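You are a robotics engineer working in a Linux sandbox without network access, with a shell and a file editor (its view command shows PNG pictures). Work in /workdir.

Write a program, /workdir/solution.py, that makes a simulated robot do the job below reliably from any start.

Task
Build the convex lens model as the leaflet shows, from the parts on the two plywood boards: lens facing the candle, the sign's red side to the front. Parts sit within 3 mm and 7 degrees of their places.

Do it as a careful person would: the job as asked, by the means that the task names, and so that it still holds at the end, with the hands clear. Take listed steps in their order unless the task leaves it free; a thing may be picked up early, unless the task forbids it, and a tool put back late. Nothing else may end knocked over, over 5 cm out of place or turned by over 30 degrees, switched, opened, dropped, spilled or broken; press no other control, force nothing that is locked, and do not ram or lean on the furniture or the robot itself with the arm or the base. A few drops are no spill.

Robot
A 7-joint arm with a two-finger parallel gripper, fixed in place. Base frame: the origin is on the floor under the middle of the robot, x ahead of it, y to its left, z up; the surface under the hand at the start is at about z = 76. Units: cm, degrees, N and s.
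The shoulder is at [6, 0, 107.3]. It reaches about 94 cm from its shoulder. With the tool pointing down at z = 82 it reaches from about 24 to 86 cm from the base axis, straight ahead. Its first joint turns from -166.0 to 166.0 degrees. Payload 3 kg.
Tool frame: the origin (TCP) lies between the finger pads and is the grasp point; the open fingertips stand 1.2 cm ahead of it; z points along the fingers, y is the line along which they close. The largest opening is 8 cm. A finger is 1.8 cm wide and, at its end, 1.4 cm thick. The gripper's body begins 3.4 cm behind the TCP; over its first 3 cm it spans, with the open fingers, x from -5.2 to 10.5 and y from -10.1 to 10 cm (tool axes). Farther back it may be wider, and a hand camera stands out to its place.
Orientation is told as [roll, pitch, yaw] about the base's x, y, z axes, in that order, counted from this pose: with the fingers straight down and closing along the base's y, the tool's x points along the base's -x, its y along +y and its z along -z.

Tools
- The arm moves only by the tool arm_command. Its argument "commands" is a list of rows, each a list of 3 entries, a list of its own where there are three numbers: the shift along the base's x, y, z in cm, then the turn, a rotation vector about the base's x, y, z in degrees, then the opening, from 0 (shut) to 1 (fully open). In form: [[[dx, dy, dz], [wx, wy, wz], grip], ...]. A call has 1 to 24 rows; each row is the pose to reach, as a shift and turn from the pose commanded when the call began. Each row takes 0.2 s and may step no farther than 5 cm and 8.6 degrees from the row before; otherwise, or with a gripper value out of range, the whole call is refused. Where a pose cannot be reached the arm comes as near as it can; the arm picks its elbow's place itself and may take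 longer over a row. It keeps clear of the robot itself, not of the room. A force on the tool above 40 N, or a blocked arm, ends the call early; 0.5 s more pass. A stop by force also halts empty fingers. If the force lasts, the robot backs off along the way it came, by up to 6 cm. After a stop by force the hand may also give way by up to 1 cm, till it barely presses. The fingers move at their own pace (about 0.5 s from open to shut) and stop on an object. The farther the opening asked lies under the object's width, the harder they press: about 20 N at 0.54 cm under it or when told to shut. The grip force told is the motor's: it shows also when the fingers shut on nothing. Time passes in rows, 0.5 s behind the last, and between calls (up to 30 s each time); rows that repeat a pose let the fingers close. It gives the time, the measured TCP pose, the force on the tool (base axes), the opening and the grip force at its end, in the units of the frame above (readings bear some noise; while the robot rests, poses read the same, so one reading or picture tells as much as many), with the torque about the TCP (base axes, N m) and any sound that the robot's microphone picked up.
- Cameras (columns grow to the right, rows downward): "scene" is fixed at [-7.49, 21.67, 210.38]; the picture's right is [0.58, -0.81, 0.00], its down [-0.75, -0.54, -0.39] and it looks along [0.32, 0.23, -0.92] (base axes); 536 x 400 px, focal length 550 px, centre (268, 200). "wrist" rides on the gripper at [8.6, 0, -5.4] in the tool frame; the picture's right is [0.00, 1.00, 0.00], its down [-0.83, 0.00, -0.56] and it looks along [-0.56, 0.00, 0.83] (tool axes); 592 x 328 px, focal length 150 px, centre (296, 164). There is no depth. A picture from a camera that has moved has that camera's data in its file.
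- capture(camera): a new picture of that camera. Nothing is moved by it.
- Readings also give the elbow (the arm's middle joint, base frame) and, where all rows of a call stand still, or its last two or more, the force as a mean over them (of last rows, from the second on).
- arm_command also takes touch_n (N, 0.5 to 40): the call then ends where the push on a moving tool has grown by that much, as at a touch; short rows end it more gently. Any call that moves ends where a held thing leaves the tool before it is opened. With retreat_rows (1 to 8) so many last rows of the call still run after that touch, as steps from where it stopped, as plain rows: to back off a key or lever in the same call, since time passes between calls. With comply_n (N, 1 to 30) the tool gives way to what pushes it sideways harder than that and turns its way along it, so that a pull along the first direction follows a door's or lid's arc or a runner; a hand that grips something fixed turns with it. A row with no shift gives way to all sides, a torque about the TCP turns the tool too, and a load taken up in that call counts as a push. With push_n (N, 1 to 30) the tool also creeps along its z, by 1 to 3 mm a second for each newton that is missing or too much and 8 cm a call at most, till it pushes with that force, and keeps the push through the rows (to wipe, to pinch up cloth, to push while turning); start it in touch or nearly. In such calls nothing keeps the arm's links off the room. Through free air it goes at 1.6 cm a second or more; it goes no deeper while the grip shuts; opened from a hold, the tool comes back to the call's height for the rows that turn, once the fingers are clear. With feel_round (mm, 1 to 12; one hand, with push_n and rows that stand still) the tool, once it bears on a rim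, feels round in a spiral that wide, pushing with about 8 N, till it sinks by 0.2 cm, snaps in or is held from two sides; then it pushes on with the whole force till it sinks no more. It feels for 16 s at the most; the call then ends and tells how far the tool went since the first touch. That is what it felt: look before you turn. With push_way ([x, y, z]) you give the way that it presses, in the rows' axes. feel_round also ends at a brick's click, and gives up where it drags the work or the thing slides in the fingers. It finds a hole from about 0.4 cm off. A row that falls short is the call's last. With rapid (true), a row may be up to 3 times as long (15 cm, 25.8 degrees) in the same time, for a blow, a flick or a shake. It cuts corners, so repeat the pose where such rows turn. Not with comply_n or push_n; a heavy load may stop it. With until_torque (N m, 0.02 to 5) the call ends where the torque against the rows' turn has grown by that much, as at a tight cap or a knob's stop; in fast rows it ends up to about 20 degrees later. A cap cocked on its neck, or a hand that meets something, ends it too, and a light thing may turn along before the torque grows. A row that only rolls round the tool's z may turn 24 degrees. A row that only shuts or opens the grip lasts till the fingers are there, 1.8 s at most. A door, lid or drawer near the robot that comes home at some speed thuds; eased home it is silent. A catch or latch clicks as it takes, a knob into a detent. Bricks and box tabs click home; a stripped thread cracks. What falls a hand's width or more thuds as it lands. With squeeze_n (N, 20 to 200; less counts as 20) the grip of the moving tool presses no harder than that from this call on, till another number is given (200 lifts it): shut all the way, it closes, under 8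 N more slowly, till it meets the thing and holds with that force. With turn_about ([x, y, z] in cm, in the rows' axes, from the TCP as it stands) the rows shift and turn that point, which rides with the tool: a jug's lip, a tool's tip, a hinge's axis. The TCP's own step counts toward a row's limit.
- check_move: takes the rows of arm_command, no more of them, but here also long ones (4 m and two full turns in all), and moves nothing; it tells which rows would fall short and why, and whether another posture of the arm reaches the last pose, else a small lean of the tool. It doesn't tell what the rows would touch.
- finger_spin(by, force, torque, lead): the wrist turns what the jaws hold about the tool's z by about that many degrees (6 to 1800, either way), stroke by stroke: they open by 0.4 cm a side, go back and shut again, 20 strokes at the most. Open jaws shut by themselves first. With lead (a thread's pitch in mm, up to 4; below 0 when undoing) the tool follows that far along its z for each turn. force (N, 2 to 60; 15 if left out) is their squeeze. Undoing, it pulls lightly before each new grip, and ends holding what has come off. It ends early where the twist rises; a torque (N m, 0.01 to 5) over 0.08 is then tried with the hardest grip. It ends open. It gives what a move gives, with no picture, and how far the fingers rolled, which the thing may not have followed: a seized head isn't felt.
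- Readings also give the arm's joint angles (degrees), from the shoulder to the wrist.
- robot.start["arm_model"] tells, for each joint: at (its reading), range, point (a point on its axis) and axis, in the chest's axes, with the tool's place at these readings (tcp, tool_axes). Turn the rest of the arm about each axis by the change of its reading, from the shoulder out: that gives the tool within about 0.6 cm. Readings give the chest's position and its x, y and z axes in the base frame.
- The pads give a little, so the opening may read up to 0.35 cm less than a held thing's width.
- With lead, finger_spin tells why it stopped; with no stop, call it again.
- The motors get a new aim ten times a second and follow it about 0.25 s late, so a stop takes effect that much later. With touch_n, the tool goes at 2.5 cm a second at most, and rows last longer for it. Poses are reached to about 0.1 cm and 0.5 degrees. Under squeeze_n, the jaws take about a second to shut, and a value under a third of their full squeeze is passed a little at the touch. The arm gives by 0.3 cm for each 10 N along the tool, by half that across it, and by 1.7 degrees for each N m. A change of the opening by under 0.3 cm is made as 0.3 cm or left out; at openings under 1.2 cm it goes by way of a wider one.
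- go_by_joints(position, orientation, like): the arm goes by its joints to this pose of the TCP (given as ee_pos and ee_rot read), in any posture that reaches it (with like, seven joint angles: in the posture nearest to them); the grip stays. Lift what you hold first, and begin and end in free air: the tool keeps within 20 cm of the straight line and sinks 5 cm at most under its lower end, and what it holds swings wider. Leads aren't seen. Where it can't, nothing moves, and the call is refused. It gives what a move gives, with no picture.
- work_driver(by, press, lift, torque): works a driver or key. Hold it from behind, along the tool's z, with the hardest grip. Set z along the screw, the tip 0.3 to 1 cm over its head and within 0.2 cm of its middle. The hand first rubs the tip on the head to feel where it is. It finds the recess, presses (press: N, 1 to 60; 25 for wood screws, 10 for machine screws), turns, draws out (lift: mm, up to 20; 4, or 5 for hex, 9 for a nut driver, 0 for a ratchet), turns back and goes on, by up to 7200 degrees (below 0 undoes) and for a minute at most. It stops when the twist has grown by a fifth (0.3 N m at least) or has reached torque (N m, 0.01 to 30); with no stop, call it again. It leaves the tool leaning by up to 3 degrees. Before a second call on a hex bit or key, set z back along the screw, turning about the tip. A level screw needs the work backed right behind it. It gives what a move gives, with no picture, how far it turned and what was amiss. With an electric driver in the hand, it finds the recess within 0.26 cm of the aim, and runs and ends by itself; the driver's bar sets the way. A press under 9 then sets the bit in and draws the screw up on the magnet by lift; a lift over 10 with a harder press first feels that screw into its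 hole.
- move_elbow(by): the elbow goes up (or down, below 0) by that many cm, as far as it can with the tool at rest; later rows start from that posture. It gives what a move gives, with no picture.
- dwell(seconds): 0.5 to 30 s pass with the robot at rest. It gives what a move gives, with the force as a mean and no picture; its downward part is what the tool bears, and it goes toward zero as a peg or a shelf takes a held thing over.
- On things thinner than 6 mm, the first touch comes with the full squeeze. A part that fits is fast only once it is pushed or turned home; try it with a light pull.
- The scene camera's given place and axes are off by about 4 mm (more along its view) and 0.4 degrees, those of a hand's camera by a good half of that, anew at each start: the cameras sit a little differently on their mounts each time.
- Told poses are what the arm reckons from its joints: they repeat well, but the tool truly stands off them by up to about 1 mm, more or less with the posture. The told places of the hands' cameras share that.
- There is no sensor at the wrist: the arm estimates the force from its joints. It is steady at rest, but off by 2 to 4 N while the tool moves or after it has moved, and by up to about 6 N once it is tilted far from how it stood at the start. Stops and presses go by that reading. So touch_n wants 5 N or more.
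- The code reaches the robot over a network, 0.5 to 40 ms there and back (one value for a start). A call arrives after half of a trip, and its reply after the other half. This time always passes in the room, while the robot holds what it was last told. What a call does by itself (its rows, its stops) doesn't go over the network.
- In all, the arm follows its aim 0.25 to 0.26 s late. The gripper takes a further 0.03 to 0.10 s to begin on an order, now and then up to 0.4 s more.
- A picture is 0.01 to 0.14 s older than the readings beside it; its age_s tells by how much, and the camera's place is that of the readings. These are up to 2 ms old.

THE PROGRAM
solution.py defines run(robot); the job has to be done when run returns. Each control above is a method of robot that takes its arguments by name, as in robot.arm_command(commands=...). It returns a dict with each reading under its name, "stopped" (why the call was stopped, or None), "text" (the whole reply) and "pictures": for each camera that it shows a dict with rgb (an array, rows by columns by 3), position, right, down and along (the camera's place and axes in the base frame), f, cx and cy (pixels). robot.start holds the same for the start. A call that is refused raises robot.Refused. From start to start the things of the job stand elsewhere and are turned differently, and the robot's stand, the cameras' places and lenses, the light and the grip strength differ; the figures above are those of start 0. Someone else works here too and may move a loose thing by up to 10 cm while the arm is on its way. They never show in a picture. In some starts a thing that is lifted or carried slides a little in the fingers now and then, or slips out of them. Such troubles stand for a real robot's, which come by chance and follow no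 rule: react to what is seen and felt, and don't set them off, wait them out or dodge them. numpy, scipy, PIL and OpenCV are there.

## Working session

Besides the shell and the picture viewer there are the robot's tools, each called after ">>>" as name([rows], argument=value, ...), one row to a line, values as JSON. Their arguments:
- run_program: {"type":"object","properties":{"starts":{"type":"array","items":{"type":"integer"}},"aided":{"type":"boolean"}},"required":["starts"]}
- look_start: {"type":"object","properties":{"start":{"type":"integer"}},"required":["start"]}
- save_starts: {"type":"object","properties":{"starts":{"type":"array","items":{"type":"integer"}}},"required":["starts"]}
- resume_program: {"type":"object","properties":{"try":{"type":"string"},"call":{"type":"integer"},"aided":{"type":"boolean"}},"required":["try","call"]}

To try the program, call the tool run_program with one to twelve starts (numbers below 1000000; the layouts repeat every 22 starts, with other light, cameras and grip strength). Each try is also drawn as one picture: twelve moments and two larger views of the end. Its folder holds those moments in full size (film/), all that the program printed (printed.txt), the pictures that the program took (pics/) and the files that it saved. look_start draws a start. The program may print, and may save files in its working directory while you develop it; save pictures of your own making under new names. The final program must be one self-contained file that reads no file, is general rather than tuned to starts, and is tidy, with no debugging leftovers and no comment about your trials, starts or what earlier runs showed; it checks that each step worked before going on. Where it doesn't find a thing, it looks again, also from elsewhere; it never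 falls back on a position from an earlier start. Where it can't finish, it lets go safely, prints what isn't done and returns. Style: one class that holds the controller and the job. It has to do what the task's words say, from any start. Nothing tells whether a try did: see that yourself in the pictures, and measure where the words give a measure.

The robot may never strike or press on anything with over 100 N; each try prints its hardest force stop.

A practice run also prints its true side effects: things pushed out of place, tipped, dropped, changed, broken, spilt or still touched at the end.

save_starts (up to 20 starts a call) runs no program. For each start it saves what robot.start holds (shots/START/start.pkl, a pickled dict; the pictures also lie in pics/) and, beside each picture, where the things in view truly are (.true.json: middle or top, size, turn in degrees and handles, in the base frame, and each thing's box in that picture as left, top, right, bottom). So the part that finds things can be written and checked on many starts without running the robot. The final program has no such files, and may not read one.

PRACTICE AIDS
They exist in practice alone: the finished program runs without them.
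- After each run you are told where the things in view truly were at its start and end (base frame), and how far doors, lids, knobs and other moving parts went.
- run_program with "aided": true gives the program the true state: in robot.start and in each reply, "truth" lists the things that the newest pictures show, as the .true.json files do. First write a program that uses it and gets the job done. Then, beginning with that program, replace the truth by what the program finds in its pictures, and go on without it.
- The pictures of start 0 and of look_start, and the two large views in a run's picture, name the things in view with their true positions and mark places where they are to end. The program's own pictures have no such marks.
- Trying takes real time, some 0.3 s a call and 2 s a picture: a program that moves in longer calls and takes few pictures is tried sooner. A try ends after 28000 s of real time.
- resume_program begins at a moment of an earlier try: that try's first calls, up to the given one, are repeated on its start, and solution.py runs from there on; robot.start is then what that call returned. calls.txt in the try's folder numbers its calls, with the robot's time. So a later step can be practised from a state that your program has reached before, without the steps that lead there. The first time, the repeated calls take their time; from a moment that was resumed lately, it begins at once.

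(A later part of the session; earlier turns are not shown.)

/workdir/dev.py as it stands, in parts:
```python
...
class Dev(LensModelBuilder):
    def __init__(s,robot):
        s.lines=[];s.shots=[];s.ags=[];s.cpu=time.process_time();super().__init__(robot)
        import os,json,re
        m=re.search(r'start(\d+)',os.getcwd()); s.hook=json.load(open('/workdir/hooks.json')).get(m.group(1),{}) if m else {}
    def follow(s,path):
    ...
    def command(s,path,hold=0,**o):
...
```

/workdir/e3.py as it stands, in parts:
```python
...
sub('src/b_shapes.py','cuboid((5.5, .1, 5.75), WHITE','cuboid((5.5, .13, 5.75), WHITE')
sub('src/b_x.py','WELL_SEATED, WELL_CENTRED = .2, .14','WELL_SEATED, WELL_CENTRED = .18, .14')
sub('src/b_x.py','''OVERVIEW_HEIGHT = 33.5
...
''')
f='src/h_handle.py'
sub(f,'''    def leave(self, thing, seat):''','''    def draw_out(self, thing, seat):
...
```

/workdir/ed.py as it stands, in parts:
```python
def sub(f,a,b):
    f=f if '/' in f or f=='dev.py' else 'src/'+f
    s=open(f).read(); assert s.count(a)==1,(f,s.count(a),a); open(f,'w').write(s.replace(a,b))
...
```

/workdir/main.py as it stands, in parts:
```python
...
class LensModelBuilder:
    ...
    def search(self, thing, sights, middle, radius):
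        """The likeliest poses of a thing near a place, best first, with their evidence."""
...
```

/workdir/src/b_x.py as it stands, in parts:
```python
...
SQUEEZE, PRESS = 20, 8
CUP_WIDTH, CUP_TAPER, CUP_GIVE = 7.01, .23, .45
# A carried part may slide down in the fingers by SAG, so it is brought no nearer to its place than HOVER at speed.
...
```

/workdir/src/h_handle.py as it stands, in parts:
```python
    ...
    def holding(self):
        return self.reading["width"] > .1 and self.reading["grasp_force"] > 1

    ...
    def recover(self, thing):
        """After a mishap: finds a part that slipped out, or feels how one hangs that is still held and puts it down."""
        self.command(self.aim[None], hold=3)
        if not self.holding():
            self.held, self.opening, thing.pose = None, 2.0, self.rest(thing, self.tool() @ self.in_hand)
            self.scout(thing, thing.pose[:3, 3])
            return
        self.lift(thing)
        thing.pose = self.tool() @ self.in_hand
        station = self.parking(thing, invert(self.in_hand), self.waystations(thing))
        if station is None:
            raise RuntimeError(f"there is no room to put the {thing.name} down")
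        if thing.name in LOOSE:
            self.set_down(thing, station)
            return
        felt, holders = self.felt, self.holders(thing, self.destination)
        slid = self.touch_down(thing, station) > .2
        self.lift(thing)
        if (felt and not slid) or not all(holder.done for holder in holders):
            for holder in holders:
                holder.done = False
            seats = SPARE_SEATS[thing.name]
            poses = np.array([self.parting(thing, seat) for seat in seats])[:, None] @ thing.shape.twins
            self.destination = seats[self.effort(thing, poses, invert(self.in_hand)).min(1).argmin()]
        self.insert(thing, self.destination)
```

```bash
cd /workdir && python - <<'E'
import glob,re
n=0
for f in sorted(glob.glob('runs/0[2-4]*_start*/log.txt')):
    L=open(f).read().split('\n')
    for i,l in enumerate(L):
        if 'PLAN cup' in l and 'none' not in l:
            seg=[]
            for m in L[i+1:]:
                if 'PLAN' in m or 'INSPECT' in m: break
                seg.append(m)
            p=[m for m in seg if 'picked' in m]
            st=[m for m in seg if 'held thing left' in m]
            h=[m.split('w ')[-1] for m in seg if 'held cup' in m]
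            tr=[re.findall(r'\[([^\]]*)\]',m) for m in seg if 'true in hand' in m]
            dz=[round(float(a[0].split()[2])-float(a[1].split()[2]),2) for a in tr]
            n+=1
            if f>'runs/033' or st: print(f[5:-8],re.search(r'tilt (\S+)',l).group(1),p[0].split('picked')[1] if p else None,'stops',len(st),[s.split('w ')[-1] for s in st][:3],h[:2],dz[:1])
print(n)
E
```

```text
024_start3 0.0  w 4.98 4.5 stops 1 ['4.98'] ['4.98 alt d[-6.2  0.   3. ]mm r[ 0.  -1.2  0. ]', '4.98 alt d[-6.6  0.   2.1]mm r[ 0.  -1.6  0. ]'] [0.19]
024_start7 0.0  w 5.03 5.0 stops 2 ['5.03', '5.01'] ['5.03 alt d[-5.3  0.   2. ]mm r[ 0.  -1.4  0. ]', '5.03 alt d[0.1 0.  0.4]mm r[-0.   0.6  0. ]'] [0.13]
024_start8 0.0  w 5.02 4.4 stops 1 ['5.02'] ['5.02 alt d[-1.2  0.   2.2]mm r[ 0.   1.2 -0. ]', '5.02 alt d[-1.7  0.   0.6]mm r[ 0.   0.3 -0. ]'] [0.08]
025_start11 23.0  w 5.11 2.8 stops 1 ['5.03'] ['5.11', '5.11'] [0.03]
025_start12 0.0  w 5.0 4.9 stops 1 ['4.97'] ['5.0', '5.0'] [0.12]
025_start14 0.0  w 5.08 3.6 stops 1 ['5.02'] ['5.08', '5.08'] [0.17]
025_start6 1.0  w 5.0 0.1 stops 1 ['5.0'] [] []
026_start16 0.0  w 5.07 4.0 stops 1 ['5.02'] ['5.07', '5.07'] [-0.06]
026_start17 0.0  w 5.08 3.2 stops 1 ['4.58'] ['5.08', '5.08'] [0.16]
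026_start17 1.0  w 4.96 0.0 stops 1 ['4.96'] [] []
026_start19 0.0  w 5.02 4.8 stops 1 ['4.89'] ['5.02', '5.02'] [0.16]
026_start21 0.0  w 5.12 3.5 stops 1 ['4.92'] ['5.12', '5.12'] [0.04]
027_start17 0.0  w 5.08 3.8 stops 1 ['4.93'] ['5.08', '5.02'] [0.2]
027_start7 0.0  w 5.07 3.9 stops 1 ['4.54'] ['5.07', '5.05'] [0.19]
028_start11 23.0  w 5.03 4.4 stops 1 ['4.92'] ['5.03'] [0.07]
029_start17 0.0  w 5.05 4.0 stops 1 ['4.84'] ['5.05', '5.05'] [0.17]
031_start112 0.0  w 5.05 3.7 stops 1 ['4.92'] ['5.05', '5.06'] [0.16]
031_start113 0.0  w 4.98 5.3 stops 2 ['4.96', 'the measured one'] ['4.98', '4.96'] [0.14]
031_start117 0.0  w 4.96 6.1 stops 1 ['4.96'] ['4.96', '4.96'] [0.16]
031_start118 0.0  w 5.04 3.8 stops 3 ['4.94', '4.94', 'the measured one'] ['5.04'] [0.21]
031_start118 0.0  w 4.85 0.1 stops 2 ['4.63', '4.85'] [] []
031_start118 0.0  w 5.06 4.4 stops 1 ['4.63'] ['5.06', '5.06'] [0.16]
031_start121 22.0  w 5.05 4.1 stops 1 ['4.9'] ['5.05', '5.05'] [0.03]
032_start1001 23.0  w 4.96 5.1 stops 1 ['4.96'] ['4.96', '4.96'] [0.22]
032_start1004 0.0  w 5.07 3.6 stops 1 ['4.94'] ['5.07', '5.07'] [0.13]
032_start1005 0.0  w 5.07 4.3 stops 1 ['4.62'] ['5.07', '5.07'] [0.03]
032_start1007 0.0  w 5.02 4.5 stops 1 ['4.99'] ['5.02', '5.02'] [-0.08]
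032_start1009 0.0  w 5.07 3.5 stops 1 ['4.83'] ['5.04', '5.04'] [0.13]
033_start1011 0.0  w 4.98 5.6 stops 1 ['4.98'] ['4.98', '4.98'] [0.07]
033_start1012 0.0  w 5.02 4.6 stops 1 ['4.7'] ['5.04', '5.04'] [0.08]
033_start1013 22.0  w 5.05 4.5 stops 2 ['4.98', 'the measured one'] ['5.05', '4.98'] [0.09]
033_start1013 0.0  w 5.05 5.4 stops 0 [] ['5.05', '5.05'] [0.08]
033_start1014 0.0  w 4.98 5.1 stops 0 [] ['4.98', '4.98'] [0.07]
033_start1015 0.0  w 5.04 4.8 stops 1 ['4.87'] ['5.04', '5.04'] [0.01]
033_start1016 0.0  w 5.0 4.5 stops 0 [] ['5.0', '5.0'] [0.1]
033_start1017 0.0  w 4.95 5.9 stops 1 ['4.95'] ['4.95', '4.95'] [-0.01]
033_start1018 0.0  w 5.11 3.7 stops 1 ['4.84'] ['5.1', '5.1'] [0.07]
033_start1019 0.0  w 4.97 4.8 stops 0 [] ['4.97', '4.97'] [0.04]
033_start1020 0.0  w 5.0 5.1 stops 0 [] ['5.0', '5.0'] [0.08]
033_start1021 0.0  w 4.98 4.8 stops 0 [] ['4.98', '4.98'] [-0.04]
033_start1022 0.0  w 5.0 5.3 stops 0 [] ['5.0', '5.0'] [0.18]
034_start1023 23.0  w 4.98 5.1 stops 0 [] ['4.98'] [0.06]
034_start1024 0.0  w 5.05 4.3 stops 0 [] ['5.05'] [0.05]
034_start1025 0.0  w 5.08 3.7 stops 0 [] ['5.08'] [0.07]
034_start1025 14.0  w 5.1 4.0 stops 0 [] ['5.1', '5.1'] [0.09]
034_start1026 0.0  w 4.95 5.4 stops 1 ['4.95'] ['4.95'] [0.18]
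034_start1026 0.0  w 5.03 5.3 stops 0 [] ['5.03', '5.03'] [0.06]
034_start1027 0.0  w 5.0 5.1 stops 0 [] ['5.0'] [-0.01]
034_start1027 0.0  w 4.97 5.0 stops 2 ['4.83', '5.38'] ['5.0'] [0.52]
034_start1027 0.0  w 4.95 3.8 stops 1 ['4.95'] ['4.95', '4.95'] [0.19]
034_start1028 0.0  w 5.02 4.2 stops 1 ['4.68'] ['5.02'] [0.12]
034_start1028 0.0  w 5.02 4.6 stops 1 ['4.99'] ['5.02', '5.02'] [0.07]
034_start1029 0.0  w 4.99 3.9 stops 1 ['4.91'] ['4.99'] [-0.05]
034_start1029 0.0  w 4.99 3.8 stops 1 ['4.99'] ['4.99', '4.99'] [0.03]
034_start1030 0.0  w 5.0 4.2 stops 0 [] ['5.0'] [0.05]
034_start1030 0.0  w 5.0 6.9 stops 0 [] ['5.0', '5.0'] [-0.08]
034_start1030 0.0  w 5.2 12.2 stops 0 [] ['5.03', '5.03'] [0.0]
034_start1031 0.0  w 4.94 5.8 stops 1 ['4.94'] ['4.94'] [0.12]
034_start1031 0.0  w 5.01 5.0 stops 0 [] ['5.01', '5.01'] [0.06]
034_start1032 0.0  w 4.93 5.7 stops 1 ['4.93'] ['4.93'] [0.12]
034_start1032 8.0  w 5.08 5.7 stops 0 [] ['5.08', '5.08'] [0.11]
035_start1023 23.0  w 5.08 3.8 stops 0 [] ['5.08'] [0.09]
035_start1024 0.0  w 5.05 3.9 stops 0 [] ['5.05'] [0.01]
035_start1024 10.0  w 6.57 0.0 stops 0 [] [] []
035_start1024 10.0  w 5.12 4.0 stops 0 [] ['5.12', '5.12'] [0.03]
035_start1033 0.0  w 4.98 5.0 stops 1 ['4.98'] ['4.98', '4.98'] [0.2]
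035_start1034 0.0  w 4.99 5.2 stops 2 ['4.96', 'the measured one'] ['4.99', '4.95'] [0.04]
035_start1034 0.0  w 4.98 6.0 stops 0 [] ['4.98', '4.98'] [0.08]
035_start1035 23.0  w 5.03 4.4 stops 3 ['4.55', '4.95', 'the measured one'] ['5.03'] [0.2]
035_start1035 21.0  w 5.5 3.6 stops 1 ['5.0'] ['5.5', '5.5'] [0.22]
035_start1035 37.0  w 5.1 4.4 stops 1 ['4.95'] ['5.1', '5.1'] [0.09]
035_start1036 0.0  w 4.96 5.1 stops 1 ['4.96'] ['4.96'] [0.18]
035_start1036 15.0  w 5.05 5.1 stops 0 [] ['5.05', '5.05'] [0.11]
035_start1037 0.0  w 4.98 4.8 stops 0 [] ['5.04'] [0.14]
035_start1037 18.0  w 5.78 4.8 stops 0 [] ['5.78', '5.78'] [0.15]
035_start1037 58.0  w 5.02 4.6 stops 0 [] ['5.02', '5.0'] [0.13]
035_start1038 0.0  w 5.04 3.9 stops 1 ['4.93'] ['5.04', '5.04'] [0.06]
036_start1023 22.0  w 5.07 3.9 stops 0 [] ['5.07'] [0.11]
036_start1023 15.0  w 5.45 5.1 stops 0 [] ['5.45', '5.45'] [0.1]
036_start1023 58.0  w 5.0 4.9 stops 0 [] ['5.0', '5.0'] [0.04]
036_start1023 0.0  w 5.19 10.1 stops 0 [] ['5.05', '5.05'] [0.06]
036_start1036 0.0  w 4.96 4.9 stops 1 ['4.96'] ['4.96'] [0.19]
036_start1036 18.0  w 4.93 4.3 stops 1 ['4.93'] ['4.93', '4.93'] [0.19]
036_start1039 0.0  w 4.95 4.9 stops 0 [] ['4.95'] [0.03]
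036_start1039 0.0  w 6.59 0.0 stops 0 [] [] []
036_start1039 0.0  w 5.07 5.8 stops 0 [] ['5.07'] [0.02]
036_start1039 0.0  w 5.07 5.3 stops 0 [] ['5.07', '5.07'] [0.05]
036_start1040 0.0  w 4.96 5.0 stops 1 ['4.96'] ['4.96'] [0.16]
036_start1040 0.0  w 5.0 5.1 stops 0 [] ['5.0'] [0.06]
036_start1040 0.0  w 5.08 5.1 stops 1 ['4.92'] ['5.08', '5.08'] [0.12]
036_start1041 0.0  w 5.05 3.6 stops 0 [] ['5.05'] [0.13]
036_start1041 57.0  w 5.12 4.9 stops 0 [] ['5.12'] [-0.04]
036_start1041 0.0  w 5.12 4.9 stops 0 [] ['5.12', '5.12'] [0.13]
036_start1042 0.0  w 5.0 4.1 stops 0 [] ['5.02'] [0.08]
036_start1042 0.0  w 5.05 5.4 stops 0 [] ['5.05'] [0.11]
036_start1042 0.0  w 5.05 6.0 stops 0 [] ['5.05', '5.05'] [0.04]
036_start1043 0.0  w 4.99 4.2 stops 0 [] ['4.99'] [0.12]
036_start1043 7.0  w 5.09 5.1 stops 0 [] ['5.09'] [0.21]
036_start1043 0.0  w 5.02 5.6 stops 0 [] ['5.02', '5.02'] [0.11]
036_start1044 0.0  w 4.94 5.6 stops 1 ['4.94'] ['4.94'] [0.06]
036_start1044 0.0  w 5.02 5.7 stops 0 [] ['5.02'] [0.05]
036_start1044 10.0  w 5.02 6.5 stops 0 [] ['5.02', '5.02'] [0.04]
036_start1045 0.0  w 5.02 4.3 stops 1 ['4.55'] ['5.02'] [-0.06]
036_start1045 0.0  w 6.29 5.6 stops 1 ['6.06'] ['6.29'] [0.19]
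036_start1045 7.0  w 5.1 4.6 stops 1 ['4.63'] ['5.1', '5.12'] [0.06]
036_start1045 37.0  w 5.04 6.4 stops 1 ['4.76'] ['5.04', '5.04'] [-0.12]
036_start1045 0.0  w 5.2 12.3 stops 0 [] ['5.04', '5.04'] [0.08]
036_start1046 0.0  w 4.99 4.9 stops 0 [] ['4.99'] [0.14]
036_start1046 12.0  w 5.03 5.7 stops 0 [] ['5.03', '5.03'] [-0.02]
036_start1047 0.0  w 5.05 4.5 stops 1 ['4.96'] ['5.05'] [-0.04]
036_start1047 19.0  w 5.04 5.5 stops 1 ['4.9'] ['5.04'] [0.03]
036_start1047 0.0  w 6.29 6.0 stops 1 ['6.14'] ['6.29', '6.29'] [0.05]
036_start1047 58.0  w 4.98 5.3 stops 3 ['4.96', '4.98', '5.15'] ['4.98', '4.98'] [0.1]
036_start1047 0.0  w 5.19 13.0 stops 0 [] ['5.02', '5.02'] [0.04]
036_start1048 0.0  w 5.08 11.0 stops 2 ['5.0', '4.93'] [] []
036_start1048 0.0  w 5.04 5.6 stops 0 [] ['5.04'] [0.06]
036_start1048 0.0  w 4.97 4.8 stops 1 ['4.97'] ['4.97', '4.97'] [0.18]
037_start1049 0.0  w 4.93 5.1 stops 1 ['4.93'] ['4.93'] [0.04]
037_start1049 0.0  w 4.96 5.7 stops 1 ['4.96'] ['4.96', '4.96'] [0.08]
037_start1050 0.0  w 4.98 4.9 stops 0 [] ['4.98'] [0.08]
037_start1050 0.0  w 5.01 6.3 stops 0 [] ['5.01', '5.01'] [0.01]
037_start1051 0.0  w 5.04 4.2 stops 0 [] ['5.04'] [0.09]
037_start1052 0.0  w 5.09 3.6 stops 0 [] ['5.09'] [0.14]
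037_start1052 15.0  w 5.12 4.2 stops 0 [] ['5.12', '5.12'] [0.2]
037_start1054 0.0  w 5.04 12.4 stops 2 ['4.97', '4.97'] [] []
037_start1054 14.0  w 5.0 4.8 stops 0 [] ['5.0', '5.0'] [0.09]
037_start1055 0.0  w 5.09 4.0 stops 1 ['4.58'] ['5.09'] [0.07]
037_start1055 0.0  w 5.06 5.0 stops 0 [] ['5.06', '5.06'] [0.13]
037_start1056 0.0  w 5.08 3.6 stops 1 ['4.9'] ['5.05'] [0.11]
037_start1056 0.0  w 5.08 4.2 stops 1 ['4.93'] ['5.08', '5.02'] [0.09]
037_start1057 22.0  w 4.99 4.6 stops 0 [] ['4.99'] [0.15]
037_start1057 0.0  w 5.07 3.2 stops 0 [] ['5.07', '5.07'] [0.11]
037_start1058 0.0  w 5.0 4.7 stops 0 [] ['5.0'] [0.0]
037_start1058 23.0  w 5.03 5.4 stops 0 [] ['5.03', '5.03'] [0.01]
037_start1060 0.0  w 5.04 4.5 stops 1 ['4.58'] ['5.04'] [-0.04]
037_start1060 0.0  w 5.08 4.8 stops 1 ['4.62'] ['5.08', '5.08'] [0.12]
038_start1061 0.0  w 5.03 4.5 stops 0 [] ['5.03', '5.03'] [-0.02]
038_start1062 0.0  w 5.01 4.4 stops 0 [] ['5.01', '5.01'] [0.19]
038_start1063 0.0  w 4.99 4.8 stops 0 [] ['4.99', '4.99'] [0.0]
038_start1065 0.0  w 4.96 5.0 stops 4 ['4.96', '4.98', '4.96'] ['4.96', '4.96'] [0.19]
038_start1066 0.0  w 5.02 4.1 stops 0 [] ['5.02', '5.02'] [0.14]
038_start1067 23.0  w 4.98 5.2 stops 0 [] ['4.98', '4.98'] [-0.03]
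038_start1068 0.0  w 4.98 5.3 stops 0 [] ['4.98', '4.98'] [0.07]
038_start1069 0.0  w 4.96 5.6 stops 1 ['4.96'] ['4.96', '4.96'] [0.15]
038_start1070 0.0  w 4.96 5.2 stops 1 ['4.96'] ['4.96', '4.96'] [0.03]
038_start1071 0.0  w 4.97 5.5 stops 1 ['4.97'] ['4.97', '4.97'] [0.17]
038_start1072 0.0  w 4.98 5.0 stops 2 ['4.98', '5.03'] ['4.98', '4.98'] [0.08]
040_start1067 23.0  w 4.94 5.7 stops 1 ['4.94'] ['4.94', '4.94'] [0.0]
040_start1079 23.0  w 4.99 5.4 stops 0 [] ['4.99', '4.99'] [0.13]
040_start1085 0.0  w 5.03 2.4 stops 2 ['4.96', '5.24'] ['5.0'] [0.98]
040_start1085 0.0  w 5.03 4.6 stops 0 [] ['5.03', '5.03'] [0.04]
040_start1086 0.0  w 4.98 5.0 stops 15 ['4.98', '4.98', '4.98'] [] []
040_start1087 0.0  w 5.02 4.2 stops 1 ['4.99'] ['5.02', '5.02'] [0.05]
040_start1088 0.0  w 5.06 3.5 stops 1 ['4.95'] ['5.06', '5.06'] [0.08]
040_start1089 23.0  w 4.97 4.8 stops 1 ['4.97'] ['4.97', '4.97'] [0.18]
040_start1090 0.0  w 5.07 3.4 stops 0 [] ['5.07', '5.07'] [0.12]
040_start1091 0.0  w 5.04 4.5 stops 0 [] ['5.04', '5.04'] [0.03]
040_start1092 0.0  w 4.96 5.0 stops 1 ['4.96'] ['4.98', '4.98'] [0.12]
040_start1093 0.0  w 5.03 4.3 stops 1 ['4.9'] ['5.05', '5.03'] [0.26]
040_start1094 0.0  w 5.07 3.9 stops 1 ['4.83'] ['5.07', '5.07'] [0.18]
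209
```

```bash
cd /workdir; for s in 038_start1065 038_start1072 036_start1047 034_start1027 037_start1054 036_start1048; do echo == $s; awk '/PLAN cup/{f=1} /PLAN lens|PLAN cap/{f=0} f' runs/$s/log.txt | grep -E "STOP|picked|TROUBLE|held|LOWER|PLAN" | cut -c1-140 | head -14; done
```

```text
== 038_start1065
472 PLAN cup [74.42 27.16 77.74] h-80.4 t0.1 tool tilt 0.0 grip [0. 0. 7.] station None
484    STOP stopped in row 5: the held thing left the too [-1.0, 1.2, 1.1] None w 4.96
486  picked w 4.96 5.0
490  held cup [62] d[ 0.  -0.3 -0. ]mm r[ 0.   0.1 -0. ] w 4.96
494  held cup [63] d[0.2 0.2 0.1]mm r[ 0.  0. -0.] w 4.96
499  held cup [64] d[0.1 0.1 0.1]mm r[ 0.   0.1 -0. ] w 4.96
504    STOP stopped in row 6: the held thing left the too [-1.2, 1.7, 3.5] None w 4.98
504  LOWER cup from d[ 0.5 -0.1 13.6]mm r[-0.1  0.1 -0.2] -> d[-0.5  0.1  9.3]mm r[-0.1  0.3 -0.1] left 0.93 F [-0.8  1.4  2.4]
505    STOP stopped in row 4: the held thing left the too [-0.4, 2.1, 0.5] None w 4.96
505  held cup [65] d[-0.   0.2  0. ]mm r[ 0.   0.2 -0. ] w 4.96
508    STOP stopped in row 7: the held thing left the too [-0.4, 2.3, 0.6] None w 5.0
508  LOWER cup from d[ 0.1  0.1 13.6]mm r[-0.2  0.1 -0.1] -> d[-0.2  0.3  8.2]mm r[-0.3  0.2 -0.2] left 0.82 F [0.  0.1 0.1]
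== 038_start1072
402 PLAN cup [67.81 34.45 77.67] h-155.4 t0.1 tool tilt 0.0 grip [-0. -0.  7.] station None
420    STOP stopped in row 5: the held thing left the too [1.1, 0.0, 3.0] None w 4.98
422  picked w 4.98 5.0
426  held cup [49] d[-0.   0.1 -0. ]mm r[ 0.   0.2 -0. ] w 4.98
429  held cup [50] d[-0.1  0.3  0. ]mm r[0.  0.2 0. ] w 4.98
434  held cup [51] d[0.  0.3 0.1]mm r[0.  0.2 0. ] w 4.98
437    STOP stopped in row 7: the held thing left the too [0.5, 0.3, 1.1] None w 5.03
437  LOWER cup from d[-0.2  0.1 13.5]mm r[ 0.1 -0.1 -0.2] -> d[-0.2  0.2  7.2]mm r[ 0.1 -0.2  0.3] left 0.72 F [-0.2  0.   0.7]
== 036_start1047
164 PLAN cup [60.41 32.24 77.63] h13.0 t0.0 tool tilt 0.0 grip [0. 0. 7.] station None
181    STOP stopped in row 3: the held thing left the too [0.7, 0.1, 2.2] None w 4.96
182  picked w 5.05 4.5
186  held cup [19] d[-0.3  0.1 -0.2]mm r[-0.   0.5  0. ] w 5.05
188 TROUBLE emulated drop
213 PLAN cup [54.39 39.78 77.18] h15.6 t19.3 tool tilt 19.0 grip [0. 0. 7.] station None
226    STOP stopped in row 5: the held thing left the too [1.0, 0.5, 2.6] None w 4.9
227  picked w 5.04 5.5
231  held cup [26] d[-0.3 -0.7 -0.2]mm r[-0.   0.3 -0. ] w 5.04
234 TROUBLE emulated drop
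278 PLAN cup [49.25 48.47 79.48] h-166.7 t97.0 tool tilt 0.0 grip [-0.7  0.   1.7] station [ 3.47 67.5  81.06] h-0.0 t97.0
300    STOP stopped in row 5: the held thing left the too [-0.2, -0.4, 0.8] None w 6.14
301  picked w 6.29 6.0
305  held cup [35] d[-0.2 -0.1 -0. ]mm r[ 0.  -0.1  0. ] w 6.29
== 034_start1027
326 PLAN cup [66.48 34.95 77.7 ] h128.1 t0.1 tool tilt 0.0 grip [ 0. -0.  7.] station None
340  picked w 5.0 5.1
344  held cup [45] d[-0.2 -0.3 -0.1]mm r[-0.   0.3 -0. ] w 5.0
347 TROUBLE emulated drop
377 PLAN cup [51.36 50.7  78.54] h76.4 t0.1 tool tilt 0.0 grip [0. 0. 7.] station None
392    STOP stopped in row 5: the held thing left the too [0.3, -1.0, 1.4] None w 4.83
393  picked w 4.97 5.0
393    STOP stopped in row 2: the held thing left the too [0.5, -2.0, 0.4] None w 5.38
393 TROUBLE the cup didn't come up
402  held cup [52] d[0.1 0.9 0.1]mm r[0.  0.1 0. ] w 5.0
410  LOWER cup from d[0.1 0.3 5. ]mm r[0. 0. 0.] -> d[-0.1  0.4  2. ]mm r[ 0.1  0.  -0. ] left 0.20 F [-0.7 -0.2  6.1]
427 PLAN cup [32.63 60.62 78.53] h119.9 t0.0 tool tilt 0.0 grip [-0.  0.  7.] station None
442    STOP stopped in row 3: the held thing left the too [-0.6, -0.8, 0.6] None w 4.95
443  picked w 4.95 3.8
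== 037_start1054
603 PLAN cup [ 63.75 -19.44  77.68] h-151.1 t0.1 tool tilt 0.0 grip [0. 0. 7.] station None
619    STOP stopped in row 3: the held thing left the too [-1.3, -1.4, 0.2] None w 4.97
620  picked w 5.04 12.4
621    STOP stopped in row 1: the held thing left the too [-1.1, -1.4, -1.0] None w 4.97
621 TROUBLE the cup didn't come up
630 TROUBLE emulated drop
664 PLAN cup [59.23 16.47 79.3 ] h56.3 t13.7 tool tilt 14.0 grip [ 0. -0.  7.] station None
683  picked w 5.0 4.8
687  held cup [84] d[-0.3 -0.2  0.1]mm r[-0.   0.1  0. ] w 5.0
690  held cup [85] d[-0.  -0.7  0.1]mm r[-0.   0.2  0. ] w 5.0
695  held cup [86] d[-0.1 -0.5  0.1]mm r[-0.   0.3  0. ] w 5.0
703  LOWER cup from d[-0.3 -0.5 12.9]mm r[-0.1  0.1  0.2] -> d[-0.3  0.1  0.6]mm r[-0.   0.1  0.2] left 0.06 F [ 0.2 -2.7  6.1]
== 036_start1048
129 PLAN cup [66.7  37.69 77.71] h117.8 t0.1 tool tilt 0.0 grip [0. 0. 7.] station None
143    STOP stopped in row 4: the held thing left the too [1.4, -0.6, 2.1] None w 5.0
144  picked w 5.08 11.0
145    STOP stopped in row 2: the held thing left the too [1.3, -0.4, 1.5] None w 4.93
145 TROUBLE the cup didn't come up
153 TROUBLE emulated drop
181 PLAN cup [57.7  47.7  78.51] h73.7 t0.0 tool tilt 0.0 grip [-0.  0.  7.] station None
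195  picked w 5.04 5.6
199  held cup [21] d[-0.1 -0.  -0. ]mm r[0.  0.2 0. ] w 5.04
201 TROUBLE emulated drop
228 PLAN cup [53.15 52.54 78.46] h66.0 t0.0 tool tilt 0.0 grip [-0. -0.  7.] station None
242    STOP stopped in row 5: the held thing left the too [0.5, 1.1, 2.4] None w 4.97
243  picked w 4.97 4.8
247  held cup [28] d[ 0.2 -0.3  0.2]mm r[ 0.  -0.1  0. ] w 4.97
```

```bash
cd /workdir && cp -r src src_v7 && python - <<'E'
from ed import *
sub('src/b_x.py','CUP_WIDTH, CUP_TAPER, CUP_GIVE = 7.01, .23, .45','CUP_WIDTH, CUP_TAPER, CUP_GIVE, TIGHTENING = 7.01, .23, .7, .3')
sub('src/h_handle.py','''        self.command(self.aim[None], hold=3)
        if not self.holding():
''','''        self.clench = max(self.clench - TIGHTENING, 0)
        self.command(self.aim[None], hold=3)
        if not self.holding():
''')
import json
json.dump({str(s):{'only':['cup','lens']} for s in range(1095,1107)},open('hooks.json','w'))
E
./build.sh; sed -n 120,150p dev.py
```

```text
            s.check_model=lambda: setattr(s,'checked',True)
        super().assemble()
    def feel_base(s):
        z=s.base.pose[2,3]; h=super().feel_base(); s.say('felt',round(h,2),'seen',round(z,2)); return h
    def calibrate(s,*a):
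        super().calibrate(*a); s.say('calib',dv(np.eye(4),s.mount_error),pv(s.base.pose),f"{s.ag:.2f}")
    def finish(b):
        for n in PARTS:
            if not b.things[n].done: b.say('NOT DONE',n)
        b.say('END cpu',round(time.process_time()-b.cpu),'shots',len(b.shots))
        pickle.dump([(x['reading']['clock'],x.get('truth')) for x in b.shots],open('truths.pkl','wb'))
        open('log.txt','w').write('\n'.join(b.lines)+'\n'); pickle.dump(b.shots,open('shots.pkl','wb'))
def run(robot):
    b=Dev(robot)
    try: b.build()
    except Exception: b.lines.append(traceback.format_exc()[-900:]); print(b.lines[-1][-100:])
    b.finish()
```

>>> run_program(starts=[1095,1096,1097,1098,1099,1100,1101,1102], aided=true)

```text
start 1095: the program ran to its end; ended at 225 s after 89 calls; force stops 0; side effects: none; picture: runs/041_start1095/film.png
truly, at the start (base frame, cm): lens model base middle [24.2, 48.6, 77.8], turned 149.0 degrees; slotted block middle [-6.7, 67.9, 77.2], turned 106.0 degrees; slotted block middle [1.1, 74.1, 79.2], turned 85.0 degrees; white screen board middle [8.5, 79.0, 82.1], turned -43.0 degrees; red title sign middle [4.9, 75.1, 78.9], turned -43.0 degrees; slit paper cup middle [49.1, 36.3, 81.4], turned -139.0 degrees; round glass lens middle [43.1, 28.7, 78.9], turned -136.0 degrees; green bottle cap middle [59.5, 27.7, 78.5], turned 52.0 degrees; yellow candle middle [48.8, 21.8, 80.0], turned 134.0 degrees; screen parts board middle [4.5, 74.8, 76.8], turned -43.0 degrees
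truly, at the end (base frame, cm): lens model base middle [24.2, 48.6, 77.8], turned 149.0 degrees; slotted block middle [-6.7, 67.9, 77.2], turned 106.0 degrees; slotted block middle [1.1, 74.1, 79.2], turned 85.0 degrees; white screen board middle [8.5, 79.0, 82.1], turned -43.0 degrees; red title sign middle [4.9, 75.1, 78.9], turned -43.0 degrees; slit paper cup middle [24.7, 48.4, 82.2], turned -121.0 degrees; round glass lens middle [24.7, 48.3, 86.7], turned 62.0 degrees; green bottle cap middle [59.5, 27.7, 78.5], turned 52.0 degrees; yellow candle middle [48.8, 21.8, 80.0], turned 134.0 degrees
truly, parts that move: lighter trigger slides from 0 (shut) to 8 (open) mm: -0 at the start, -0 to -0 on the way, -0 at the end; matchbox tray slides from 0 (shut) to 98 (open) mm: 0 at the start, 0 to 0 on the way, 0 at the end
The model is built.

start 1096: the program ran to its end; ended at 297 s after 112 calls; force stops 0; side effects: none; picture: runs/041_start1096/film.png
truly, at the start (base frame, cm): lens model base middle [44.3, 60.6, 77.8], turned -59.0 degrees; slotted block middle [7.5, 80.2, 79.2], turned -61.0 degrees; slotted block middle [24.7, 74.2, 79.2], turned -27.0 degrees; white screen board middle [23.8, 83.9, 82.1], turned -44.0 degrees; red title sign middle [20.1, 80.1, 78.9], turned -44.0 degrees; slit paper cup middle [65.5, 40.8, 81.4], turned -180.0 degrees; round glass lens middle [56.7, 33.5, 78.9], turned -140.0 degrees; green bottle cap middle [75.3, 35.6, 77.6], turned 132.0 degrees; yellow candle middle [62.0, 26.2, 80.0], turned 130.0 degrees
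truly, at the end (base frame, cm): lens model base middle [44.3, 60.6, 77.8], turned -59.0 degrees; slotted block middle [7.5, 80.2, 79.2], turned -61.0 degrees; slotted block middle [24.7, 74.2, 79.2], turned -27.0 degrees; white screen board middle [23.8, 83.9, 82.1], turned -44.0 degrees; red title sign middle [20.1, 80.1, 78.9], turned -44.0 degrees; slit paper cup middle [44.0, 61.0, 82.2], turned -149.0 degrees; round glass lens middle [44.1, 61.0, 86.7], turned -149.0 degrees; green bottle cap middle [75.3, 35.6, 77.6], turned 132.0 degrees; yellow candle middle [62.0, 26.2, 80.0], turned 130.0 degrees; screen parts board middle [19.8, 79.7, 76.8], turned -44.0 degrees
truly, parts that move: lighter trigger slides from 0 (shut) to 8 (open) mm: -0 at the start, -0 to -0 on the way, -0 at the end
The model is built.

start 1097: the program ran to its end; ended at 247 s after 97 calls; force stops 0; side effects: none; picture: runs/041_start1097/film.png
truly, at the start (base frame, cm): lens model base middle [30.4, 42.8, 77.8], turned -45.0 degrees; slotted block middle [1.6, 70.4, 79.2], turned 158.0 degrees; slotted block middle [-1.8, 59.7, 77.2], turned 80.0 degrees; white screen board middle [13.9, 69.9, 82.1], turned -45.0 degrees; red title sign middle [10.1, 66.2, 78.9], turned -45.0 degrees; slit paper cup middle [53.9, 30.0, 81.4], turned -62.0 degrees; round glass lens middle [46.9, 21.8, 78.9], turned -140.0 degrees; green bottle cap middle [57.5, 21.3, 78.5], turned -129.0 degrees; yellow candle middle [52.2, 14.5, 80.0], turned 130.0 degrees; screen parts board middle [9.7, 65.8, 76.8], turned -45.0 degrees
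truly, at the end (base frame, cm): lens model base middle [30.4, 42.8, 77.8], turned -45.0 degrees; slotted block middle [1.6, 70.4, 79.2], turned 158.0 degrees; slotted block middle [-1.8, 59.7, 77.2], turned 80.0 degrees; white screen board middle [13.9, 69.9, 82.1], turned -45.0 degrees; red title sign middle [10.1, 66.2, 78.9], turned -45.0 degrees; slit paper cup middle [30.0, 43.1, 82.2], turned -134.0 degrees; round glass lens middle [30.1, 43.1, 86.7], turned -134.0 degrees; green bottle cap middle [57.5, 21.3, 78.5], turned -129.0 degrees; yellow candle middle [52.2, 14.5, 80.0], turned 130.0 degrees
truly, parts that move: lighter trigger slides from 0 (shut) to 8 (open) mm: -0 at the start, -0 to -0 on the way, -0 at the end; matchbox tray slides from 0 (shut) to 98 (open) mm: 0 at the start, 0 to 0 on the way, 0 at the end
The model is built.

start 1098: the program ran to its end; ended at 290 s after 115 calls; force stops 0; side effects: none; picture: runs/041_start1098/film.png
truly, at the start (base frame, cm): lens model base middle [58.4, 16.1, 77.8], turned -88.0 degrees; slotted block middle [53.6, 47.2, 79.2], turned -116.0 degrees; slotted block middle [61.1, 58.6, 77.2], turned 177.0 degrees; white screen board middle [63.2, 46.2, 82.1], turned -92.0 degrees; red title sign middle [57.9, 46.4, 78.9], turned -92.0 degrees; slit paper cup middle [63.7, -19.3, 81.4], turned -151.0 degrees; round glass lens middle [52.5, -11.0, 78.9], turned -176.0 degrees; green bottle cap middle [49.2, -16.1, 78.5], turned 48.0 degrees; yellow candle middle [52.6, -20.0, 80.0], turned 94.0 degrees
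truly, at the end (base frame, cm): lens model base middle [58.4, 16.1, 77.8], turned -88.0 degrees; slotted block middle [53.6, 47.2, 79.2], turned -116.0 degrees; slotted block middle [61.1, 58.6, 77.2], turned 177.0 degrees; white screen board middle [63.2, 46.2, 82.1], turned -92.0 degrees; red title sign middle [57.9, 46.4, 78.9], turned -92.0 degrees; slit paper cup middle [58.3, 16.7, 82.2], turned 2.0 degrees; round glass lens middle [58.3, 16.7, 86.7], turned -178.0 degrees; green bottle cap middle [49.2, -16.1, 78.5], turned 48.0 degrees; yellow candle middle [52.6, -20.0, 80.0], turned 94.0 degrees
truly, parts that move: lighter trigger slides from 0 (shut) to 8 (open) mm: -0 at the start, -0 to -0 on the way, -0 at the end
The model is built.

start 1099: the program ran to its end; ended at 231 s after 89 calls; force stops 0; side effects: none; picture: runs/041_start1099/film.png
truly, at the start (base frame, cm): lens model base middle [35.2, 53.1, 77.8], turned -36.0 degrees; slotted block middle [3.5, 64.2, 79.2], turned 140.0 degrees; slotted block middle [8.7, 58.9, 77.2], turned 24.0 degrees; white screen board middle [6.3, 74.3, 82.1], turned -44.0 degrees; red title sign middle [2.6, 70.5, 78.9], turned -44.0 degrees; slit paper cup middle [51.6, 31.4, 81.4], turned 18.0 degrees; round glass lens middle [44.7, 22.4, 78.9], turned -139.0 degrees; green bottle cap middle [62.4, 24.3, 77.7], turned -95.0 degrees; yellow candle middle [50.2, 15.2, 80.0], turned 131.0 degrees; lens parts board middle [50.6, 22.3, 76.8], turned -49.0 degrees; lens model leaflet middle [63.4, 57.1, 90.8], turned -46.0 degrees
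truly, at the end (base frame, cm): lens model base middle [35.2, 53.1, 77.8], turned -36.0 degrees; slotted block middle [3.5, 64.2, 79.2], turned 140.0 degrees; slotted block middle [8.7, 58.9, 77.2], turned 24.0 degrees; white screen board middle [6.3, 74.3, 82.1], turned -44.0 degrees; red title sign middle [2.6, 70.5, 78.9], turned -44.0 degrees; slit paper cup middle [34.9, 53.4, 82.2], turned 54.0 degrees; round glass lens middle [34.7, 53.4, 86.7], turned 50.0 degrees; green bottle cap middle [62.4, 24.3, 77.7], turned -95.0 degrees; yellow candle middle [50.2, 15.2, 80.0], turned 131.0 degrees; lens parts board middle [50.6, 22.3, 76.8], turned -49.0 degrees
truly, parts that move: lighter trigger slides from 0 (shut) to 8 (open) mm: -0 at the start, -0 to -0 on the way, -0 at the end
The model is built.

start 1100: the program ran to its end; ended at 230 s after 89 calls; force stops 0; side effects: none; picture: runs/041_start1100/film.png
truly, at the start (base frame, cm): lens model base middle [38.5, 55.5, 77.8], turned -45.0 degrees; slotted block middle [8.1, 67.2, 79.2], turned 156.0 degrees; slotted block middle [26.5, 77.8, 77.2], turned -127.0 degrees; white screen board middle [15.8, 79.3, 82.1], turned -45.0 degrees; red title sign middle [12.0, 75.5, 78.9], turned -45.0 degrees; slit paper cup middle [56.0, 38.9, 81.4], turned -136.0 degrees; round glass lens middle [51.4, 30.6, 78.9], turned -143.0 degrees; green bottle cap middle [64.7, 24.0, 78.5], turned 9.0 degrees; yellow candle middle [56.4, 23.0, 80.0], turned 127.0 degrees
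truly, at the end (base frame, cm): lens model base middle [38.5, 55.5, 77.8], turned -45.0 degrees; slotted block middle [8.1, 67.2, 79.2], turned 156.0 degrees; slotted block middle [26.5, 77.8, 77.2], turned -127.0 degrees; white screen board middle [15.8, 79.3, 82.1], turned -45.0 degrees; red title sign middle [12.0, 75.5, 78.9], turned -45.0 degrees; slit paper cup middle [38.2, 56.0, 82.2], turned -135.0 degrees; round glass lens middle [38.2, 55.9, 86.7], turned 45.0 degrees; green bottle cap middle [64.6, 24.1, 78.5], turned 8.0 degrees; yellow candle middle [56.3, 23.0, 80.0], turned 127.0 degrees
truly, parts that move: lighter trigger slides from 0 (shut) to 8 (open) mm: -0 at the start, -0 to -0 on the way, -0 at the end
The model is built.

start 1101: the program ran to its end; ended at 291 s after 104 calls; force stops 0; side effects: none; picture: runs/041_start1101/film.png
truly, at the start (base frame, cm): lens model base middle [29.6, 45.8, 77.8], turned -48.0 degrees; slotted block middle [6.3, 84.6, 77.2], turned 97.0 degrees; slotted block middle [18.2, 70.1, 77.2], turned -58.0 degrees; white screen board middle [11.2, 72.1, 82.1], turned -66.0 degrees; red title sign middle [6.3, 69.9, 78.9], turned -66.0 degrees; slit paper cup middle [60.9, 16.9, 80.8], turned -163.0 degrees; round glass lens middle [45.3, 23.5, 78.9], turned -135.0 degrees; green bottle cap middle [48.4, 19.9, 78.5], turned -105.0 degrees; yellow candle middle [51.3, 16.6, 80.0], turned 135.0 degrees; lens parts board middle [51.3, 23.7, 76.8], turned -45.0 degrees; lens model leaflet middle [62.3, 49.1, 90.8], turned -50.0 degrees
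truly, at the end (base frame, cm): lens model base middle [29.6, 45.8, 77.8], turned -48.0 degrees; slotted block middle [6.3, 84.6, 77.2], turned 97.0 degrees; slotted block middle [18.2, 70.1, 77.2], turned -58.0 degrees; white screen board middle [11.2, 72.1, 82.1], turned -66.0 degrees; red title sign middle [6.3, 69.9, 78.9], turned -66.0 degrees; slit paper cup middle [29.3, 46.2, 82.2], turned -138.0 degrees; round glass lens middle [29.3, 46.3, 86.7], turned -138.0 degrees; green bottle cap middle [48.4, 19.9, 78.5], turned -105.0 degrees; yellow candle middle [51.3, 16.6, 80.0], turned 135.0 degrees
truly, parts that move: lighter trigger slides from 0 (shut) to 8 (open) mm: -0 at the start, -0 to -0 on the way, -0 at the end; matchbox tray slides from 0 (shut) to 98 (open) mm: 0 at the start, 0 to 0 on the way, 0 at the end
The model is built.

start 1102: the program ran to its end; ended at 330 s after 144 calls; force stops 0; side effects: none; picture: runs/041_start1102/film.png
truly, at the start (base frame, cm): lens model base middle [35.9, 62.4, 77.8], turned -42.0 degrees; slotted block middle [-3.4, 82.9, 77.2], turned -105.0 degrees; slotted block middle [8.8, 72.5, 79.2], turned -45.0 degrees; white screen board middle [14.3, 83.0, 82.1], turned -45.0 degrees; red title sign middle [10.6, 79.2, 78.9], turned -45.0 degrees; slit paper cup middle [58.2, 44.1, 81.4], turned 40.0 degrees; round glass lens middle [51.5, 39.0, 78.9], turned -140.0 degrees; green bottle cap middle [51.2, 32.7, 78.5], turned 170.0 degrees; yellow candle middle [56.9, 31.8, 80.0], turned 130.0 degrees; lens parts board middle [57.4, 38.8, 76.8], turned -50.0 degrees; lens model leaflet middle [68.0, 64.7, 90.8], turned -53.0 degrees
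truly, at the end (base frame, cm): lens model base middle [35.9, 62.4, 77.8], turned -42.0 degrees; slotted block middle [-3.4, 82.9, 77.2], turned -105.0 degrees; slotted block middle [8.8, 72.5, 79.2], turned -45.0 degrees; white screen board middle [14.3, 83.0, 82.1], turned -45.0 degrees; red title sign middle [10.6, 79.2, 78.9], turned -45.0 degrees; slit paper cup middle [35.4, 62.7, 82.2], turned 47.0 degrees; round glass lens middle [35.5, 62.6, 86.7], turned 56.0 degrees; green bottle cap middle [51.2, 32.7, 78.5], turned 170.0 degrees; yellow candle middle [56.9, 31.8, 80.0], turned 130.0 degrees
truly, parts that move: lighter trigger slides from 0 (shut) to 8 (open) mm: -0 at the start, -0 to -0 on the way, -0 at the end
The model is built.
```

```bash
cd /workdir && for d in runs/041_*; do echo == $d; awk '/PLAN cup/{f=1} /PLAN lens|PLAN cap/{f=0} f' $d/log.txt | grep -E "STOP|picked|TROUBLE|true in|LOWER|INSPECT" | cut -c1-150 | uniq -f1 | head -9; grep -E "INSPECT lens|TROUBLE" $d/log.txt | cut -c1-120; done
```

```text
== runs/041_start1095
141  picked w 4.89 5.8
145    true in hand [-0.18 -0.11  3.25] noted [-0.01  0.    3.2 ]
148    true in hand [-0.18  0.01  3.32] noted [-0.02 -0.01  3.2 ]
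153    true in hand [-0.2  -0.02  3.3 ] noted [-0.01  0.01  3.21]
160    STOP stopped in row 17: touch;'s line, as far alon [1.2, -0.4, 1.5] None w 5.31
160  LOWER cup from d[-0.8 -0.  13.4]mm r[ 0.2 -0.  -0.2] -> d[-0.6 -0.8  1.7]mm r[ 0.3 -0.  -0.2] left 0.16 F [0.4 0.  0.6]
171 INSPECT cup True [0.05 0.43] [-0.03 -0.03  0.02]
221 INSPECT lens True [0.13 4.09] [-0.13  0.01 -0.  ]
== runs/041_start1096
147    STOP stopped in row 5: the held thing left the too [1.4, 0.7, -0.1] None w 4.62
149  picked w 4.74 2.1
153    true in hand [-0.06 -0.05  7.86] noted [ 0.07 -0.    3.16]
153 TROUBLE the cup slipped out
200  picked w 4.85 8.8
204    true in hand [ 0.04 -0.12  3.35] noted [ 0.01 -0.    3.19]
208    true in hand [ 0.12 -0.1   3.38] noted [-0.01 -0.03  3.19]
212    true in hand [ 0.07 -0.06  3.33] noted [0.01 0.   3.2 ]
218  LOWER cup from d[ 0.  -0.1 14. ]mm r[-0.1 -0.1 -0.1] -> d[-0.2  0.1  0.8]mm r[ 0.2  0.1 -0.1] left 0.08 F [-1.3 -2.1  5. ]
153 TROUBLE the cup slipped out
288 INSPECT lens True [0.06 1.42] [ 0.03 -0.05 -0.  ]
== runs/041_start1097
144  picked w 4.86 7.0
148    true in hand [-0.09  0.01  3.28] noted [-0.02 -0.    3.15]
151    true in hand [-0.05 -0.01  3.37] noted [-0.04 -0.04  3.16]
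156    true in hand [-0.08  0.02  3.27] noted [-0.04 -0.02  3.16]
164    STOP stopped in row 17: touch;'s line, as far alon [-1.4, 1.0, 2.2] None w 5.32
164  LOWER cup from d[ 0.8  0.4 13.3]mm r[ 0.1 -0.3 -0.1] -> d[0.4 0.6 1.1]mm r[ 0.  -0.1 -0.1] left 0.11 F [ 0.4 -0.8  1.1]
175 INSPECT cup True [0.03 0.44] [0.   0.03 0.01]
238 INSPECT lens True [0.09 1.81] [0.08 0.02 0.  ]
== runs/041_start1098
149  picked w 4.81 7.9
153    true in hand [ 0.09 -0.01  3.26] noted [0.06 0.   3.17]
161    true in hand [ 0.07 -0.01  3.26] noted [0.06 0.01 3.18]
166    true in hand [ 0.09 -0.    3.31] noted [ 0.03 -0.01  3.17]
174  LOWER cup from d[ 0.7 -0.5 13.4]mm r[ 0.  -0.1  0.2] -> d[ 0.5 -0.4  1.7]mm r[ 0.2 -0.1  0.2] left 0.17 F [-2.9  1.2  4.8]
185 INSPECT cup True [0.05 0.3 ] [ 0.04 -0.03  0.01]
238 INSPECT lens False [0.21 2.59] [ 0.2  -0.08  0.  ]
283 INSPECT lens True [0.1  1.72] [-0.02 -0.1  -0.  ]
== runs/041_start1099
140  picked w 4.83 7.3
144    true in hand [0.06 0.01 3.31] noted [0.07 0.   3.19]
148    true in hand [0.11 0.07 3.28] noted [ 0.05 -0.02  3.21]
152    true in hand [0.1  0.1  3.29] noted [ 0.07 -0.05  3.22]
159    STOP stopped in row 14: touch;'s line, as far alon [0.2, 0.0, 0.7] None w 5.32
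159  LOWER cup from d[ 0.5  0.3 13. ]mm r[ 0.2 -0.1  0.2] -> d[0.3 0.2 1.8]mm r[ 0.3 -0.1  0.2] left 0.18 F [0.9 0.3 1.6]
173 INSPECT cup True [0.08 0.5 ] [0.03 0.07 0.01]
227 INSPECT lens True [0.05 3.04] [-0.01 -0.05  0.  ]
== runs/041_start1100
141  picked w 4.86 6.8
145    true in hand [0.13 0.05 3.33] noted [0.03 0.   3.19]
149    true in hand [0.13 0.02 3.33] noted [ 0.04 -0.06  3.21]
153    true in hand [0.16 0.02 3.29] noted [ 0.01 -0.04  3.19]
161  LOWER cup from d[ 0.5  0.2 13.6]mm r[ 0.2  0.1 -0.2] -> d[-0.3  1.1  0.8]mm r[ 0.2 -0.2 -0.2] left 0.08 F [-1.8 -0.7  5.9]
172 INSPECT cup True [0.09 0.22] [-0.04  0.08  0.  ]
225 INSPECT lens True [0.03 0.28] [ 0.03 -0.01  0.  ]
== runs/041_start1101
190  picked w 4.85 6.9
194    true in hand [-0.05  0.02  3.27] noted [ 0.04 -0.    3.19]
199    true in hand [-0.04 -0.02  3.23] noted [0.02 0.01 3.2 ]
204    true in hand [-0.03 -0.04  3.26] noted [0.03 0.01 3.21]
210    STOP stopped in row 18: touch;'s line, as far alon [1.8, 1.1, 1.6] None w 5.31
210  LOWER cup from d[ 0.3 -0.  13.4]mm r[-0.  -0.2 -0. ] -> d[ 0.2 -0.2  0.8]mm r[-0.  -0.1 -0. ] left 0.08 F [ 1.4  1.5 -0.2]
221 INSPECT cup True [0.05 0.31] [ 0.04 -0.03  0.01]
282 INSPECT lens True [0.14 0.67] [ 0.02  0.14 -0.  ]
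== runs/041_start1102
142  picked w 4.82 7.7
146    true in hand [ 0.04 -0.    3.31] noted [0.03 0.   3.16]
150    true in hand [0.02 0.04 3.27] noted [0.01 0.   3.18]
154    true in hand [0.02 0.02 3.31] noted [ 0.03 -0.    3.18]
162    STOP stopped in row 18: touch;'s line, as far alon [2.1, -0.4, 1.0] None w 5.33
162  LOWER cup from d[-0.9 -0.4 13.4]mm r[ 0.  -0.  -0.3] -> d[-0.9 -0.2  1.7]mm r[-0.3 -0.  -0.3] left 0.17 F [ 0.8 -0.3  1.6]
176 INSPECT cup True [0.1  0.45] [-0.09 -0.03  0.01]
236 TROUBLE the lens doesn't go into its place
286 INSPECT lens False [0.24 6.71] [ 0.13 -0.2  -0.01]
326 INSPECT lens True [0.18 5.59] [ 0.1  -0.15 -0.  ]
```

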